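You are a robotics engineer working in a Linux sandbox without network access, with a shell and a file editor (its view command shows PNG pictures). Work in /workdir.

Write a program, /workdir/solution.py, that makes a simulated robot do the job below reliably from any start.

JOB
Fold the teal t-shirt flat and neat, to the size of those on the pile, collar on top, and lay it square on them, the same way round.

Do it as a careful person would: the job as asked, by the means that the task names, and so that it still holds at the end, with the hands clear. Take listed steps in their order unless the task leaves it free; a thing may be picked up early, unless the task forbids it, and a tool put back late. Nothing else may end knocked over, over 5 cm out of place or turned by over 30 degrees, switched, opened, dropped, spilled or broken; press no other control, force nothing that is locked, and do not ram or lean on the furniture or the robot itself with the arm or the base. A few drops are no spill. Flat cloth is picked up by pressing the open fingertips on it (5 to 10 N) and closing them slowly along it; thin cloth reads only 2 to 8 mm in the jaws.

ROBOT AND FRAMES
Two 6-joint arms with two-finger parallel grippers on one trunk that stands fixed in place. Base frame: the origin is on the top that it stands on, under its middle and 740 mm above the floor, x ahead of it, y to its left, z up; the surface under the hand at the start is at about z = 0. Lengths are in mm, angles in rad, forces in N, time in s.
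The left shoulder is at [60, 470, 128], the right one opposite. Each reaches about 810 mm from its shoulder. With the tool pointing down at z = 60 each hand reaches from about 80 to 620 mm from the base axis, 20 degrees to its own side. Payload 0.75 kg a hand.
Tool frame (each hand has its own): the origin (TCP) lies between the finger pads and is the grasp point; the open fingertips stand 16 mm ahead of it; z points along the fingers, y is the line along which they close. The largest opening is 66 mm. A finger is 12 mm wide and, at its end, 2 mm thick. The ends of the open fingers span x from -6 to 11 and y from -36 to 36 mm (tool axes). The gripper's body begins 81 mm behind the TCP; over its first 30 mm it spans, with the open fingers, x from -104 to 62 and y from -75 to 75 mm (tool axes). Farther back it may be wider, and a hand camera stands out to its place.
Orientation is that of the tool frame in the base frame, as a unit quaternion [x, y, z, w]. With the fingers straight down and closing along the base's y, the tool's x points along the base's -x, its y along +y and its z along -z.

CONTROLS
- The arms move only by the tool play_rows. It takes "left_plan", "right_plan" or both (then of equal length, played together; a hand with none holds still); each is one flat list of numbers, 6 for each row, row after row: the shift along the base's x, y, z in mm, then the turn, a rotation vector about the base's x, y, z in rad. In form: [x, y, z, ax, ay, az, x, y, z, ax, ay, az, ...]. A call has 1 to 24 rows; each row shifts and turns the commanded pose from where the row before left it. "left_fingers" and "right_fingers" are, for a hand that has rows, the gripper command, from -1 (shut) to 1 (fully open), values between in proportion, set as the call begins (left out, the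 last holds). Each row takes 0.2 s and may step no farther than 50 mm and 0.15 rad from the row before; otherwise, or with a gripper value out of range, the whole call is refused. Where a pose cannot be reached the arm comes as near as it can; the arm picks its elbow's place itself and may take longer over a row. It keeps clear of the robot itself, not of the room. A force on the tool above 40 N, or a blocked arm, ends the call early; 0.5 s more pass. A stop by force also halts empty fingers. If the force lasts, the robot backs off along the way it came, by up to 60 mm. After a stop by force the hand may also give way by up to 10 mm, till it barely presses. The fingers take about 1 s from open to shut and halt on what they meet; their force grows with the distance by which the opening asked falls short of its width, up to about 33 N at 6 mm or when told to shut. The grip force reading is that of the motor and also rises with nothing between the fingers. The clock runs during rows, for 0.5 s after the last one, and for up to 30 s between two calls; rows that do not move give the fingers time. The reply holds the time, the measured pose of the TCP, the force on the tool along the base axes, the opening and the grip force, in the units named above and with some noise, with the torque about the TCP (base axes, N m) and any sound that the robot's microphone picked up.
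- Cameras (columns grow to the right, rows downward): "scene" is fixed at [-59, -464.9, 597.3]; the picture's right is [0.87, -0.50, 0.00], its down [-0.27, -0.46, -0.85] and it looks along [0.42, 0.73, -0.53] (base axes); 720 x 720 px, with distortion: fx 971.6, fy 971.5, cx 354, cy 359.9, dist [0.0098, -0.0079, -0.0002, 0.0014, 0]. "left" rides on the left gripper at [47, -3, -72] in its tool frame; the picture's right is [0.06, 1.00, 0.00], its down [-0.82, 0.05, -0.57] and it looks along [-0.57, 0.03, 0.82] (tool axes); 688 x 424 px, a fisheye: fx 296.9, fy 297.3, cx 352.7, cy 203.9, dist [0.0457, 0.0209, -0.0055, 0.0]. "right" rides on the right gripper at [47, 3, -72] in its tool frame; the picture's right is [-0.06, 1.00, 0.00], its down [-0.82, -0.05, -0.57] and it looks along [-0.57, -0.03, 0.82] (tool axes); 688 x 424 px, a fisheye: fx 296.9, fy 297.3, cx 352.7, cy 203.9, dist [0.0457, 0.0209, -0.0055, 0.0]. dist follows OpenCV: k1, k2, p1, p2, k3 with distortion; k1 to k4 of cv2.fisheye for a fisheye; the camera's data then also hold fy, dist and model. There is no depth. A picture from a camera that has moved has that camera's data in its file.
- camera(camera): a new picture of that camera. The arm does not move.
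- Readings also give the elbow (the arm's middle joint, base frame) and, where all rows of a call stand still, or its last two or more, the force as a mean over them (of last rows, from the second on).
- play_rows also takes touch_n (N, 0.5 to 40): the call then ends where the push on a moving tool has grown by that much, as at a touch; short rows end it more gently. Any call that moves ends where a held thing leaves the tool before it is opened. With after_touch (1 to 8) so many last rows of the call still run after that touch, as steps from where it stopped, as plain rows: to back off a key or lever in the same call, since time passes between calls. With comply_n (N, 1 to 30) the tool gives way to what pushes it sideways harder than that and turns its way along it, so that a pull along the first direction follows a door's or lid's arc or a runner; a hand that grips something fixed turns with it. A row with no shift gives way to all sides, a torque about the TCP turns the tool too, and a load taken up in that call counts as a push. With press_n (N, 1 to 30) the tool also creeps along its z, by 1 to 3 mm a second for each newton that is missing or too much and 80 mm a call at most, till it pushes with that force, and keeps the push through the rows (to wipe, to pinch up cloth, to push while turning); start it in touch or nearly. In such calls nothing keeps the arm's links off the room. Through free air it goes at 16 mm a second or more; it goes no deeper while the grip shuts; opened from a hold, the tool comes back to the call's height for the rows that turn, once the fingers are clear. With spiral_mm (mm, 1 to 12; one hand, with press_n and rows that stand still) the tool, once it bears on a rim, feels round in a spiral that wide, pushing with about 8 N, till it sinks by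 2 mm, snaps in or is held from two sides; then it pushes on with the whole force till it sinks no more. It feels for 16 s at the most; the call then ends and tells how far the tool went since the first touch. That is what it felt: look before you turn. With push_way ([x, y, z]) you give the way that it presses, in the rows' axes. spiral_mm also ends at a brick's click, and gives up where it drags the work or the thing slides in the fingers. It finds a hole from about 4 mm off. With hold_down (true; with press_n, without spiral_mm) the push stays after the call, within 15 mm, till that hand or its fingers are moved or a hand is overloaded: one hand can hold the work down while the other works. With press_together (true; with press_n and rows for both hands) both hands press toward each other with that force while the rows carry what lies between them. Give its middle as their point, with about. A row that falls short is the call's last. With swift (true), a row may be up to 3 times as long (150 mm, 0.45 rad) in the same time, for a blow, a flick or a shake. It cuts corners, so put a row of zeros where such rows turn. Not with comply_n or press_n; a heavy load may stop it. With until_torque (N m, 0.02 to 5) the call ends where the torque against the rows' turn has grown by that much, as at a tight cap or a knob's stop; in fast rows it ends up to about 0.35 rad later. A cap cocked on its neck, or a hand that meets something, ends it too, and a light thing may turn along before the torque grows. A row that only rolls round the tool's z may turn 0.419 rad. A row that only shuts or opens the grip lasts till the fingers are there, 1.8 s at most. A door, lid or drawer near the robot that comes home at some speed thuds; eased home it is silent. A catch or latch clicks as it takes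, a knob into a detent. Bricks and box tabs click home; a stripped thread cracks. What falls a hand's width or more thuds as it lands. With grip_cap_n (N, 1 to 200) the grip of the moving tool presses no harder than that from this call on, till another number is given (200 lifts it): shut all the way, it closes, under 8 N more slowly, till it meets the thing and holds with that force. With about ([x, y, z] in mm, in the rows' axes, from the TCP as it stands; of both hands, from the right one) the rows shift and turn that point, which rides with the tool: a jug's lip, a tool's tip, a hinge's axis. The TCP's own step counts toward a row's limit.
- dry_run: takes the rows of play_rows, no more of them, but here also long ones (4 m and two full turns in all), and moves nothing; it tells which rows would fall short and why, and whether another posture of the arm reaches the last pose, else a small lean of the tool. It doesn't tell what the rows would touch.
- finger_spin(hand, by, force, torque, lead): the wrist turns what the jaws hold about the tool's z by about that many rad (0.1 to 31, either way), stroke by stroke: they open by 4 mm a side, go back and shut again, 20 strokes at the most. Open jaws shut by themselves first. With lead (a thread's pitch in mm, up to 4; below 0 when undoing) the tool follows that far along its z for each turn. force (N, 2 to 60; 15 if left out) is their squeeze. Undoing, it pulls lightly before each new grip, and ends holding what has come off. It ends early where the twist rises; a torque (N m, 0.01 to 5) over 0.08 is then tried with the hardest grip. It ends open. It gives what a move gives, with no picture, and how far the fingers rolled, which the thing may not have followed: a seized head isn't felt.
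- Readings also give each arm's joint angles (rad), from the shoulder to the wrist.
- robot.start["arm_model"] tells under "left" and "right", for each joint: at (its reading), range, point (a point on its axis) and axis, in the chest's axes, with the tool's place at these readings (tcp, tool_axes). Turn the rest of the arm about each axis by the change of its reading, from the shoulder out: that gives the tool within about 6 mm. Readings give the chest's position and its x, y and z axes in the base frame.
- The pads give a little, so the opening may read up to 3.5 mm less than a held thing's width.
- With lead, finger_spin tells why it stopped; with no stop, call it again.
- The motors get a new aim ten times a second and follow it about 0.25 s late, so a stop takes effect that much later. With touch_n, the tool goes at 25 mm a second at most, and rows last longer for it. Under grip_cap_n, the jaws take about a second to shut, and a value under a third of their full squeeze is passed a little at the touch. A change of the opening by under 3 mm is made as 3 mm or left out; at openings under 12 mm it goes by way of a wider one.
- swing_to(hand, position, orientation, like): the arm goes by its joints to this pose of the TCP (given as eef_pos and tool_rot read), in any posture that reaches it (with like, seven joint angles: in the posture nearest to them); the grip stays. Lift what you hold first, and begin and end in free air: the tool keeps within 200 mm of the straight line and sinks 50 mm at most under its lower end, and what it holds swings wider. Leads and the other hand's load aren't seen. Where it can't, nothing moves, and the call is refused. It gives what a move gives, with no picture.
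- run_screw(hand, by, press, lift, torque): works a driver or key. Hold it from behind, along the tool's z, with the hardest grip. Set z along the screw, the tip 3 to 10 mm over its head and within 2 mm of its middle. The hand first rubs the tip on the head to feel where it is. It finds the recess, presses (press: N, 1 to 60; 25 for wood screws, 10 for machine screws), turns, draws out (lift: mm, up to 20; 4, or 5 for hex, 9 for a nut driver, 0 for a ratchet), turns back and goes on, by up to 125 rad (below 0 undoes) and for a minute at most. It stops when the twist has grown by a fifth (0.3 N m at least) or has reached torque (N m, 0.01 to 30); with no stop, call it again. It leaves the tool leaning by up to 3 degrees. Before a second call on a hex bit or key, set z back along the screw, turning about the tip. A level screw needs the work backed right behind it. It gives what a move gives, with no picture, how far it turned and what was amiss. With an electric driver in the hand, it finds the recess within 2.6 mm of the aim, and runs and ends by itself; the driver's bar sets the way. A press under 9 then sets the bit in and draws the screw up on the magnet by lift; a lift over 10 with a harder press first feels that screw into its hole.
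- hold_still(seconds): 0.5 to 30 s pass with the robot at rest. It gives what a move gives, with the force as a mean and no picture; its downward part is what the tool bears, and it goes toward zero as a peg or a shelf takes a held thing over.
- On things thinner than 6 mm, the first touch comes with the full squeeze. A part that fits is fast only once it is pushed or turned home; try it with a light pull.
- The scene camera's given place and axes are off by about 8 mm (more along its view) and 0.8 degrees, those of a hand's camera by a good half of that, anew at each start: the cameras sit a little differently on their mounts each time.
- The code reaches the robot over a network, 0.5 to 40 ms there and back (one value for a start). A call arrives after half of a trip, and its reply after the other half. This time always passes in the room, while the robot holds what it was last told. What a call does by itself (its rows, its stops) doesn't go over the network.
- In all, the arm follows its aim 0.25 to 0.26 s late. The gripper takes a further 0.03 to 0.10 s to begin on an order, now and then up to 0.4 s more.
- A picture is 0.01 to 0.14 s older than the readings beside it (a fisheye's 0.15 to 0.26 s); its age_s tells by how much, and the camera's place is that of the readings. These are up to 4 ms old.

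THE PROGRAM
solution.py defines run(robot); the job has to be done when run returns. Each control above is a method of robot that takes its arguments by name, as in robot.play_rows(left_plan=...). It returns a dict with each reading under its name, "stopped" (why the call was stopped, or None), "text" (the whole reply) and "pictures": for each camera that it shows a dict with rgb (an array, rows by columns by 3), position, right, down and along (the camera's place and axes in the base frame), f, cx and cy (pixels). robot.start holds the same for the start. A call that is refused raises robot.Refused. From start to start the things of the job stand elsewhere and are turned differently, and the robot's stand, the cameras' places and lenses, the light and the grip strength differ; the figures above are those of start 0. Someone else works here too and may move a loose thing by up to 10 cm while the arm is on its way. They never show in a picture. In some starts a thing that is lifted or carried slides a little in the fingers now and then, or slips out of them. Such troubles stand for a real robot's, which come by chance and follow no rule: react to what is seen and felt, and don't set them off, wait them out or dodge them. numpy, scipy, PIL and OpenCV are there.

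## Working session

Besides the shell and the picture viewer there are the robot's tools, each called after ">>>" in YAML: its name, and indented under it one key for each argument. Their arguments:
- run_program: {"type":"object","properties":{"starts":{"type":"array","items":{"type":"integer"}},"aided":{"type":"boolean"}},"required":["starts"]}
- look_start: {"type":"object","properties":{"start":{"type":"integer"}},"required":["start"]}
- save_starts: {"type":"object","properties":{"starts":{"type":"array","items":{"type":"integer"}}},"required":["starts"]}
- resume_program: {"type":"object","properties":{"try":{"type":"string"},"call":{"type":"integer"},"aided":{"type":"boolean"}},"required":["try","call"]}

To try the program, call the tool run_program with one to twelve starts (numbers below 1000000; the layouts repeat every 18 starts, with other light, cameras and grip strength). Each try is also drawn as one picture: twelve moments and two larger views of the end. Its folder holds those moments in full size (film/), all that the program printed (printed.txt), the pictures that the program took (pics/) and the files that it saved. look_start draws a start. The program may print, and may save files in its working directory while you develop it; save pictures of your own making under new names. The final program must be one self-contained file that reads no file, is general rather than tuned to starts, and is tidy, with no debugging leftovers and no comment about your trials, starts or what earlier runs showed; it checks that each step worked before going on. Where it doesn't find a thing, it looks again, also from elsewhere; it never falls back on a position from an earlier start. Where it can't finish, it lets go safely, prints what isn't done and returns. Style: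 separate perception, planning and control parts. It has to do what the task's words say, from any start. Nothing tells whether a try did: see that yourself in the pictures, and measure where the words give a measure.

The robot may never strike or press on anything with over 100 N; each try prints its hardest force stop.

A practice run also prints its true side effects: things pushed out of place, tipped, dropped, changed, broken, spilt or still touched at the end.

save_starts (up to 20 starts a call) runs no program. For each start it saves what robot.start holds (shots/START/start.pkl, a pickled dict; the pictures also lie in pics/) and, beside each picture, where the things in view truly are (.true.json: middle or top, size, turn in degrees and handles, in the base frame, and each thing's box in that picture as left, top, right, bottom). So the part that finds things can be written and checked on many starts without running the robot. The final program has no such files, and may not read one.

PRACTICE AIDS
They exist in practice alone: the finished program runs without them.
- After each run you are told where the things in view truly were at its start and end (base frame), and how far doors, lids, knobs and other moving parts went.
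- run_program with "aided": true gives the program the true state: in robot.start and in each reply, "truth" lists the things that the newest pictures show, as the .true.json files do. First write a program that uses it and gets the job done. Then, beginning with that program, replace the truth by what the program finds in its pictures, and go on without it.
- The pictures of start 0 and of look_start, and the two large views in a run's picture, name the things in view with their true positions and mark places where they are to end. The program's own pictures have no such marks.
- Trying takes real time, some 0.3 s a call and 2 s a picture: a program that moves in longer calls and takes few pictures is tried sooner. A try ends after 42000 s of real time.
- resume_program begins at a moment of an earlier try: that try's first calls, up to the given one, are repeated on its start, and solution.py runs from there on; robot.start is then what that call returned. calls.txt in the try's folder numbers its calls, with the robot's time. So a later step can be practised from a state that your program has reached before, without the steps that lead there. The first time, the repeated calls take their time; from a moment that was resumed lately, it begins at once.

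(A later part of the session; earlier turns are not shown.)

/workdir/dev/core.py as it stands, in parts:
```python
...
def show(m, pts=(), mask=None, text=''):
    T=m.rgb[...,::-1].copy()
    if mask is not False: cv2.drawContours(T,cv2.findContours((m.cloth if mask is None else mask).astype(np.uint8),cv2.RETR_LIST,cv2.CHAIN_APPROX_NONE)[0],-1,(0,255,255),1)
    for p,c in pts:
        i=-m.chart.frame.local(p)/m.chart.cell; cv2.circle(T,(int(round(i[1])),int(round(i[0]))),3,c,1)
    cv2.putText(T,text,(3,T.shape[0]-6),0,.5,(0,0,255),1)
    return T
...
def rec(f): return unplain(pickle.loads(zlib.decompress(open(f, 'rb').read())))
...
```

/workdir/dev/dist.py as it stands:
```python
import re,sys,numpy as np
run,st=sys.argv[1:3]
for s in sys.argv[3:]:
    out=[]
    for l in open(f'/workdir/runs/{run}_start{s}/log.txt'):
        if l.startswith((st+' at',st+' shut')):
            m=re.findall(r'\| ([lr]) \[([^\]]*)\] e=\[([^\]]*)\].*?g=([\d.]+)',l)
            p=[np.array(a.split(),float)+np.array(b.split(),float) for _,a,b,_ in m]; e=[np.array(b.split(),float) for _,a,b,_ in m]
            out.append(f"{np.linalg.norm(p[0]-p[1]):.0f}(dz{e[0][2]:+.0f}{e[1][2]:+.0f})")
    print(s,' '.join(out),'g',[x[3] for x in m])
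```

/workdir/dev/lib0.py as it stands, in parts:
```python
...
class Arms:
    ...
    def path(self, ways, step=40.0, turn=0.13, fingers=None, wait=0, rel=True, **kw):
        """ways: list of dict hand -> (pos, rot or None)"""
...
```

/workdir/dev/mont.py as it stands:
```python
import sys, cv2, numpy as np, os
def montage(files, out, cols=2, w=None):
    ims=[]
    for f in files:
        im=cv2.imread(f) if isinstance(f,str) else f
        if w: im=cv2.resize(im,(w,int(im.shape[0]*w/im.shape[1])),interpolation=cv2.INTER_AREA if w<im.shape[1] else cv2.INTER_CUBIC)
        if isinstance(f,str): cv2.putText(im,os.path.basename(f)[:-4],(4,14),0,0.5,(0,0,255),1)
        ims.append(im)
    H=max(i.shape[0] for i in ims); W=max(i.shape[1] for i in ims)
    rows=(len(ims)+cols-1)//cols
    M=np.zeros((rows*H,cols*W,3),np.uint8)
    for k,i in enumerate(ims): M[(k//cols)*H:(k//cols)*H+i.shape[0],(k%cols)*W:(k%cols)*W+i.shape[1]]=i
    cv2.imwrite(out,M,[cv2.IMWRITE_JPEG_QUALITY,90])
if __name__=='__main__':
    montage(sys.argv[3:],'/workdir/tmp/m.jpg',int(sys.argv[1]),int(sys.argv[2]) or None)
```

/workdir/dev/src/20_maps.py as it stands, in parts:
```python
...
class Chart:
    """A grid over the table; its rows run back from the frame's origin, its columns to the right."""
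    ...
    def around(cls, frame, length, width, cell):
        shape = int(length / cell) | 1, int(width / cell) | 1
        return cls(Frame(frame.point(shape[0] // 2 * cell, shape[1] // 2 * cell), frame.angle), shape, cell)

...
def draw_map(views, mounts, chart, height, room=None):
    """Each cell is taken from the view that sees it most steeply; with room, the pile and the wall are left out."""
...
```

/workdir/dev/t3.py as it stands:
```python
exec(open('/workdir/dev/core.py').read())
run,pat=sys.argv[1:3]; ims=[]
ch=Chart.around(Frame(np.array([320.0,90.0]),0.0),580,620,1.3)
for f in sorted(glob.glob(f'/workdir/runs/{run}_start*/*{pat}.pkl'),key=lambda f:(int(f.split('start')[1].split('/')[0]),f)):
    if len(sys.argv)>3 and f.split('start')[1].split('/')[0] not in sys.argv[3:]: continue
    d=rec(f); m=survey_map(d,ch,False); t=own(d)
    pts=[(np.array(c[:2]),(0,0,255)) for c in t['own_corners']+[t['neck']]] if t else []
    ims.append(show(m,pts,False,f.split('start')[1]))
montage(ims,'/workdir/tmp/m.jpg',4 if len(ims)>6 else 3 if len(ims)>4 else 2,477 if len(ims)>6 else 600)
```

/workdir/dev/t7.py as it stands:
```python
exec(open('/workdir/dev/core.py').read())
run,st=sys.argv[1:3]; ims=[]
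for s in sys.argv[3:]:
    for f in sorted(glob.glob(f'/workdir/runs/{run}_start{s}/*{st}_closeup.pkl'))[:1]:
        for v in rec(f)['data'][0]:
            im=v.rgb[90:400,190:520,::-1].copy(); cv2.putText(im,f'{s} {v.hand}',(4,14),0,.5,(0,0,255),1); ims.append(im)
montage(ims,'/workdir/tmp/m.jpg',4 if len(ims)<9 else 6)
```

>>> run_program:
  starts: [0,1,2,4,6,7,9,11,5,13,3,16]
  aided: true

```text
start 0: the program ran to its end; ended at 218 s after 129 calls; force stops 0; side effects: none; picture: runs/009_start0/film.png
truly, at the start (base frame, mm): teal t-shirt middle [312.0, 22.0, 24.0], its own corners (two of the hem, then the upper outer ends) [[281.0, 36.0, 1.0], [272.0, 12.0, 1.0], [329.0, -67.0, 1.0], [214.0, 90.0, 1.0]], the middle of its top edge [322.0, 68.0, 1.0], 25% lying open; folded teal t-shirt middle [137.0, -228.0, 49.0]; folded teal t-shirt middle [143.0, -226.0, 29.0]; folded teal t-shirt middle [135.0, -223.0, 9.0]; lint roller middle [503.0, 508.0, 25.0], turned -78.0 degrees
truly, at the end (base frame, mm): teal t-shirt middle [129.0, -224.0, 67.0], its own corners (two of the hem, then the upper outer ends) [[165.0, -116.0, 57.0], [215.0, -299.0, 54.0], [201.0, -254.0, 73.0], [178.0, -164.0, 65.0]], the middle of its top edge [236.0, -172.0, 61.0], 35% lying open; folded teal t-shirt middle [143.0, -227.0, 28.0]; lint roller middle [503.0, 508.0, 25.0], turned -78.0 degrees; sticky notes middle [565.0, -501.0, 5.0], turned -95.0 degrees

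start 1: the program ran to its end; ended at 227 s after 131 calls; force stops 0; side effects: none; picture: runs/009_start1/film.png
truly, at the start (base frame, mm): teal t-shirt middle [338.0, 93.0, 20.0], its own corners (two of the hem, then the upper outer ends) [[315.0, 118.0, -3.0], [298.0, 100.0, -3.0], [320.0, 5.0, -4.0], [275.0, 194.0, -4.0]], the middle of its top edge [366.0, 133.0, -3.0], 25% lying open; folded teal t-shirt middle [158.0, -179.0, 44.0]; folded teal t-shirt middle [164.0, -180.0, 24.0]; folded teal t-shirt middle [157.0, -175.0, 5.0]; lint roller middle [554.0, 510.0, 21.0], turned -86.0 degrees
truly, at the end (base frame, mm): teal t-shirt middle [171.0, -174.0, 55.0], its own corners (two of the hem, then the upper outer ends) [[198.0, -75.0, 22.0], [235.0, -270.0, 36.0], [223.0, -255.0, 57.0], [122.0, -42.0, -4.0]], the middle of its top edge [304.0, -164.0, 44.0], 42% lying open; lint roller middle [554.0, 510.0, 21.0], turned -86.0 degrees

start 2: the program ran to its end; ended at 222 s after 128 calls; force stops 0; side effects: none; picture: runs/009_start2/film.png
truly, at the start (base frame, mm): teal t-shirt middle [220.0, 99.0, 19.0], its own corners (two of the hem, then the upper outer ends) [[187.0, 108.0, -5.0], [182.0, 83.0, -5.0], [250.0, 14.0, -5.0], [113.0, 152.0, -5.0]], the middle of its top edge [223.0, 147.0, -5.0], 25% lying open; folded teal t-shirt middle [119.0, -206.0, 43.0]; folded teal t-shirt middle [125.0, -204.0, 23.0]; folded teal t-shirt middle [117.0, -201.0, 3.0]; lint roller middle [466.0, 535.0, 19.0], turned -76.0 degrees
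truly, at the end (base frame, mm): teal t-shirt middle [104.0, -188.0, 62.0], its own corners (two of the hem, then the upper outer ends) [[162.0, -124.0, 55.0], [173.0, -199.0, 58.0], [187.0, -245.0, 68.0], [148.0, -136.0, 63.0]], the middle of its top edge [229.0, -127.0, 61.0], 38% lying open; folded teal t-shirt middle [124.0, -204.0, 22.0]; lint roller middle [466.0, 535.0, 19.0], turned -76.0 degrees; sticky notes middle [567.0, -470.0, -1.0], turned -93.0 degrees

start 4: the program ran to its end; ended at 199 s after 115 calls; force stops 0; side effects: lab tee is still touched; picture: runs/009_start4/film.png
truly, at the start (base frame, mm): teal t-shirt middle [330.0, 46.0, 23.0], its own corners (two of the hem, then the upper outer ends) [[301.0, 64.0, -1.0], [290.0, 41.0, -1.0], [338.0, -44.0, -1.0], [241.0, 125.0, -1.0]], the middle of its top edge [346.0, 91.0, -1.0], 25% lying open; folded teal t-shirt middle [182.0, -222.0, 47.0]; folded teal t-shirt middle [188.0, -221.0, 27.0]; folded teal t-shirt middle [181.0, -217.0, 7.0]; lint roller middle [597.0, 482.0, 23.0], turned -91.0 degrees
truly, at the end (base frame, mm): teal t-shirt middle [198.0, -225.0, 77.0], its own corners (two of the hem, then the upper outer ends) [[182.0, -125.0, 46.0], [233.0, -312.0, 21.0], [266.0, -268.0, 57.0], [166.0, -102.0, -1.0]], the middle of its top edge [316.0, -219.0, 34.0], 34% lying open; folded teal t-shirt middle [183.0, -222.0, 46.0]; folded teal t-shirt middle [189.0, -221.0, 26.0]; folded teal t-shirt middle [181.0, -217.0, 7.0]; sticky notes middle [448.0, -517.0, 3.0], turned -108.0 degrees
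K a move was stopped: stopped in row 17 (right hand): the arm was blocked (upper arm on something outside); the commanded pose is now the measured one

start 6: the program ran to its end; ended at 209 s after 117 calls; force stops 0; side effects: lab tee is still touched; picture: runs/009_start6/film.png
truly, at the start (base frame, mm): teal t-shirt middle [305.0, 108.0, 24.0], its own corners (two of the hem, then the upper outer ends) [[279.0, 130.0, 1.0], [264.0, 109.0, 1.0], [297.0, 17.0, 0.0], [230.0, 200.0, 0.0]], the middle of its top edge [327.0, 150.0, 1.0], 25% lying open; lint roller middle [495.0, 583.0, 25.0], turned -81.0 degrees; folded teal t-shirt middle [103.0, -166.0, 48.0]; folded teal t-shirt middle [109.0, -166.0, 28.0]; folded teal t-shirt middle [102.0, -161.0, 9.0]
truly, at the end (base frame, mm): teal t-shirt middle [151.0, -149.0, 122.0], its own corners (two of the hem, then the upper outer ends) [[96.0, -50.0, 29.0], [194.0, -237.0, 57.0], [167.0, -175.0, 63.0], [139.0, -79.0, 61.0]], the middle of its top edge [224.0, -168.0, 59.0], 20% lying open; folded teal t-shirt middle [103.0, -166.0, 48.0]; folded teal t-shirt middle [109.0, -166.0, 28.0]; folded teal t-shirt middle [102.0, -161.0, 9.0]
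K a move was stopped: stopped in row 11 (right hand): the arm was blocked (upper arm on something outside); the commanded pose is now the measured one

start 7: the program ran to its end; ended at 213 s after 130 calls; force stops 0; side effects: none; picture: runs/009_start7/film.png
truly, at the start (base frame, mm): teal t-shirt middle [219.0, 73.0, 22.0], its own corners (two of the hem, then the upper outer ends) [[196.0, 98.0, -2.0], [179.0, 79.0, -2.0], [201.0, -16.0, -2.0], [156.0, 173.0, -2.0]], the middle of its top edge [247.0, 112.0, -2.0], 25% lying open; folded teal t-shirt middle [202.0, -238.0, 46.0]; folded teal t-shirt middle [208.0, -238.0, 26.0]; folded teal t-shirt middle [201.0, -233.0, 6.0]; lint roller middle [472.0, 559.0, 22.0], turned -78.0 degrees
truly, at the end (base frame, mm): teal t-shirt middle [223.0, -230.0, 61.0], its own corners (two of the hem, then the upper outer ends) [[243.0, -142.0, 51.0], [292.0, -322.0, 50.0], [271.0, -318.0, 56.0], [254.0, -116.0, 50.0]], the middle of its top edge [356.0, -233.0, 60.0], 40% lying open; folded teal t-shirt middle [201.0, -238.0, 45.0]; folded teal t-shirt middle [208.0, -238.0, 25.0]; folded teal t-shirt middle [201.0, -233.0, 6.0]; lint roller middle [472.0, 559.0, 22.0], turned -78.0 degrees; sticky notes middle [534.0, -449.0, 2.0], turned -95.0 degrees

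start 9: the program ran to its end; ended at 204 s after 117 calls; force stops 0; side effects: lab tee is still touched; picture: runs/009_start9/film.png
truly, at the start (base frame, mm): teal t-shirt middle [335.0, 42.0, 25.0], its own corners (two of the hem, then the upper outer ends) [[303.0, 54.0, 1.0], [296.0, 30.0, 1.0], [359.0, -45.0, 1.0], [233.0, 103.0, 1.0]], the middle of its top edge [342.0, 89.0, 1.0], 25% lying open; folded teal t-shirt middle [85.0, -235.0, 49.0]; folded teal t-shirt middle [91.0, -238.0, 29.0]; folded teal t-shirt middle [87.0, -231.0, 9.0]
truly, at the end (base frame, mm): teal t-shirt middle [207.0, -265.0, 169.0], its own corners (two of the hem, then the upper outer ends) [[202.0, -185.0, 66.0], [165.0, -296.0, 76.0], [178.0, -319.0, 97.0], [211.0, -235.0, 127.0]], the middle of its top edge [256.0, -259.0, 45.0], 14% lying open; folded teal t-shirt middle [85.0, -235.0, 49.0]; folded teal t-shirt middle [91.0, -238.0, 29.0]; folded teal t-shirt middle [87.0, -231.0, 9.0]; sticky notes middle [442.0, -509.0, 5.0], turned -108.0 degrees
K a move was stopped: stopped in row 6 (right hand): the arm was blocked (upper arm on something outside); the commanded pose is now the measured one

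start 11: the program ran to its end; ended at 203 s after 116 calls; force stops 0; side effects: lab tee is still touched; picture: runs/009_start11/film.png
truly, at the start (base frame, mm): teal t-shirt middle [327.0, 42.0, 22.0], its own corners (two of the hem, then the upper outer ends) [[301.0, 64.0, -1.0], [286.0, 43.0, -1.0], [322.0, -48.0, -2.0], [250.0, 133.0, -2.0]], the middle of its top edge [349.0, 85.0, -1.0], 25% lying open; folded teal t-shirt middle [103.0, -193.0, 46.0]; folded teal t-shirt middle [109.0, -195.0, 26.0]; lint roller middle [592.0, 510.0, 23.0], turned -89.0 degrees; folded teal t-shirt middle [104.0, -188.0, 7.0]
truly, at the end (base frame, mm): teal t-shirt middle [202.0, -221.0, 157.0], its own corners (two of the hem, then the upper outer ends) [[164.0, -131.0, 74.0], [133.0, -304.0, 60.0], [187.0, -284.0, 80.0], [206.0, -101.0, 89.0]], the middle of its top edge [237.0, -270.0, 58.0], 21% lying open; folded teal t-shirt middle [103.0, -193.0, 46.0]; folded teal t-shirt middle [109.0, -195.0, 26.0]; folded teal t-shirt middle [104.0, -188.0, 7.0]
K a move was stopped: stopped in row 8 (right hand): the arm was blocked (upper arm on something outside); the commanded pose is now the measured one

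start 5: the program ran to its end; ended at 10 s after 8 calls; force stops 0; side effects: none; picture: runs/009_start5/film.png
truly, at the start (base frame, mm): teal t-shirt middle [225.0, 177.0, 17.0], its own corners (two of the hem, then the upper outer ends) [[192.0, 184.0, -6.0], [188.0, 159.0, -6.0], [261.0, 93.0, -7.0], [116.0, 224.0, -7.0]], the middle of its top edge [226.0, 224.0, -7.0], 25% lying open; sticky notes middle [551.0, -374.0, -3.0], turned -94.0 degrees; lint roller middle [471.0, 633.0, 18.0], turned -77.0 degrees; folded teal t-shirt middle [213.0, -156.0, 41.0]; folded teal t-shirt middle [218.0, -153.0, 21.0]; folded teal t-shirt middle [210.0, -153.0, 2.0]
truly, at the end (base frame, mm): teal t-shirt middle [225.0, 177.0, 17.0], its own corners (two of the hem, then the upper outer ends) [[192.0, 184.0, -6.0], [188.0, 159.0, -6.0], [261.0, 93.0, -7.0], [116.0, 224.0, -7.0]], the middle of its top edge [226.0, 224.0, -7.0], 25% lying open; folded teal t-shirt middle [213.0, -156.0, 41.0]; folded teal t-shirt middle [218.0, -153.0, 21.0]; folded teal t-shirt middle [210.0, -153.0, 2.0]; sticky notes middle [551.0, -374.0, -3.0], turned -94.0 degrees
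 a move was stopped: stopped in row 7 (right hand): the arm was blocked; the commanded pose is now the measured one

start 13: the program ran to its end; ended at 149 s after 87 calls; force stops 0; side effects: lab tee is still touched; picture: runs/009_start13/film.png
truly, at the start (base frame, mm): teal t-shirt middle [286.0, -5.0, 24.0], its own corners (two of the hem, then the upper outer ends) [[261.0, 18.0, 1.0], [245.0, -2.0, 1.0], [275.0, -95.0, 0.0], [215.0, 90.0, 0.0]], the middle of its top edge [310.0, 36.0, 1.0], 25% lying open; folded teal t-shirt middle [135.0, -244.0, 48.0]; folded teal t-shirt middle [141.0, -246.0, 28.0]; folded teal t-shirt middle [136.0, -239.0, 9.0]; sticky notes middle [394.0, -594.0, 4.0], turned -110.0 degrees; lint roller middle [591.0, 396.0, 25.0], turned -93.0 degrees
truly, at the end (base frame, mm): teal t-shirt middle [328.0, 114.0, 4.0], its own corners (two of the hem, then the upper outer ends) [[148.0, 313.0, 10.0], [87.0, 40.0, 9.0], [377.0, -74.0, 0.0], [458.0, 266.0, 0.0]], the middle of its top edge [523.0, 71.0, 1.0], 92% lying open; folded teal t-shirt middle [136.0, -239.0, 9.0]; folded teal t-shirt middle [135.0, -244.0, 48.0]; folded teal t-shirt middle [141.0, -246.0, 28.0]; lint roller middle [591.0, 396.0, 25.0], turned -93.0 degrees
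J the left hand holds no cloth

start 3: the program ran to its end; ended at 215 s after 129 calls; force stops 0; side effects: none; picture: runs/009_start3/film.png
truly, at the start (base frame, mm): teal t-shirt middle [220.0, 106.0, 19.0], its own corners (two of the hem, then the upper outer ends) [[186.0, 105.0, -4.0], [188.0, 80.0, -4.0], [274.0, 33.0, -5.0], [102.0, 125.0, -5.0]], the middle of its top edge [209.0, 152.0, -4.0], 25% lying open; folded teal t-shirt middle [153.0, -257.0, 43.0]; folded teal t-shirt middle [159.0, -260.0, 23.0]; folded teal t-shirt middle [155.0, -252.0, 4.0]; lint roller middle [439.0, 562.0, 20.0], turned -75.0 degrees
truly, at the end (base frame, mm): teal t-shirt middle [142.0, -250.0, 64.0], its own corners (two of the hem, then the upper outer ends) [[248.0, -218.0, 59.0], [183.0, -374.0, 59.0], [183.0, -306.0, 60.0], [194.0, -246.0, 58.0]], the middle of its top edge [246.0, -295.0, 55.0], 33% lying open; folded teal t-shirt middle [153.0, -257.0, 42.0]; folded teal t-shirt middle [159.0, -260.0, 23.0]; folded teal t-shirt middle [155.0, -252.0, 4.0]; lint roller middle [439.0, 562.0, 20.0], turned -75.0 degrees; sticky notes middle [560.0, -441.0, -1.0], turned -92.0 degrees

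start 16: the program ran to its end; ended at 212 s after 127 calls; force stops 0; side effects: lab tee is still touched; picture: runs/009_start16/film.png
truly, at the start (base frame, mm): teal t-shirt middle [266.0, 68.0, 23.0], its own corners (two of the hem, then the upper outer ends) [[236.0, 85.0, -1.0], [225.0, 62.0, -1.0], [275.0, -22.0, -1.0], [175.0, 145.0, -1.0]], the middle of its top edge [280.0, 113.0, -1.0], 25% lying open; folded teal t-shirt middle [154.0, -261.0, 47.0]; folded teal t-shirt middle [160.0, -263.0, 27.0]; folded teal t-shirt middle [154.0, -257.0, 7.0]; lint roller middle [551.0, 468.0, 24.0], turned -86.0 degrees
truly, at the end (base frame, mm): teal t-shirt middle [133.0, -255.0, 58.0], its own corners (two of the hem, then the upper outer ends) [[227.0, -163.0, 22.0], [151.0, -366.0, 16.0], [195.0, -356.0, 56.0], [219.0, -185.0, 57.0]], the middle of its top edge [260.0, -264.0, 59.0], 38% lying open; folded teal t-shirt middle [152.0, -261.0, 45.0]; folded teal t-shirt middle [159.0, -263.0, 26.0]; folded teal t-shirt middle [154.0, -257.0, 7.0]; lint roller middle [551.0, 468.0, 24.0], turned -86.0 degrees
```

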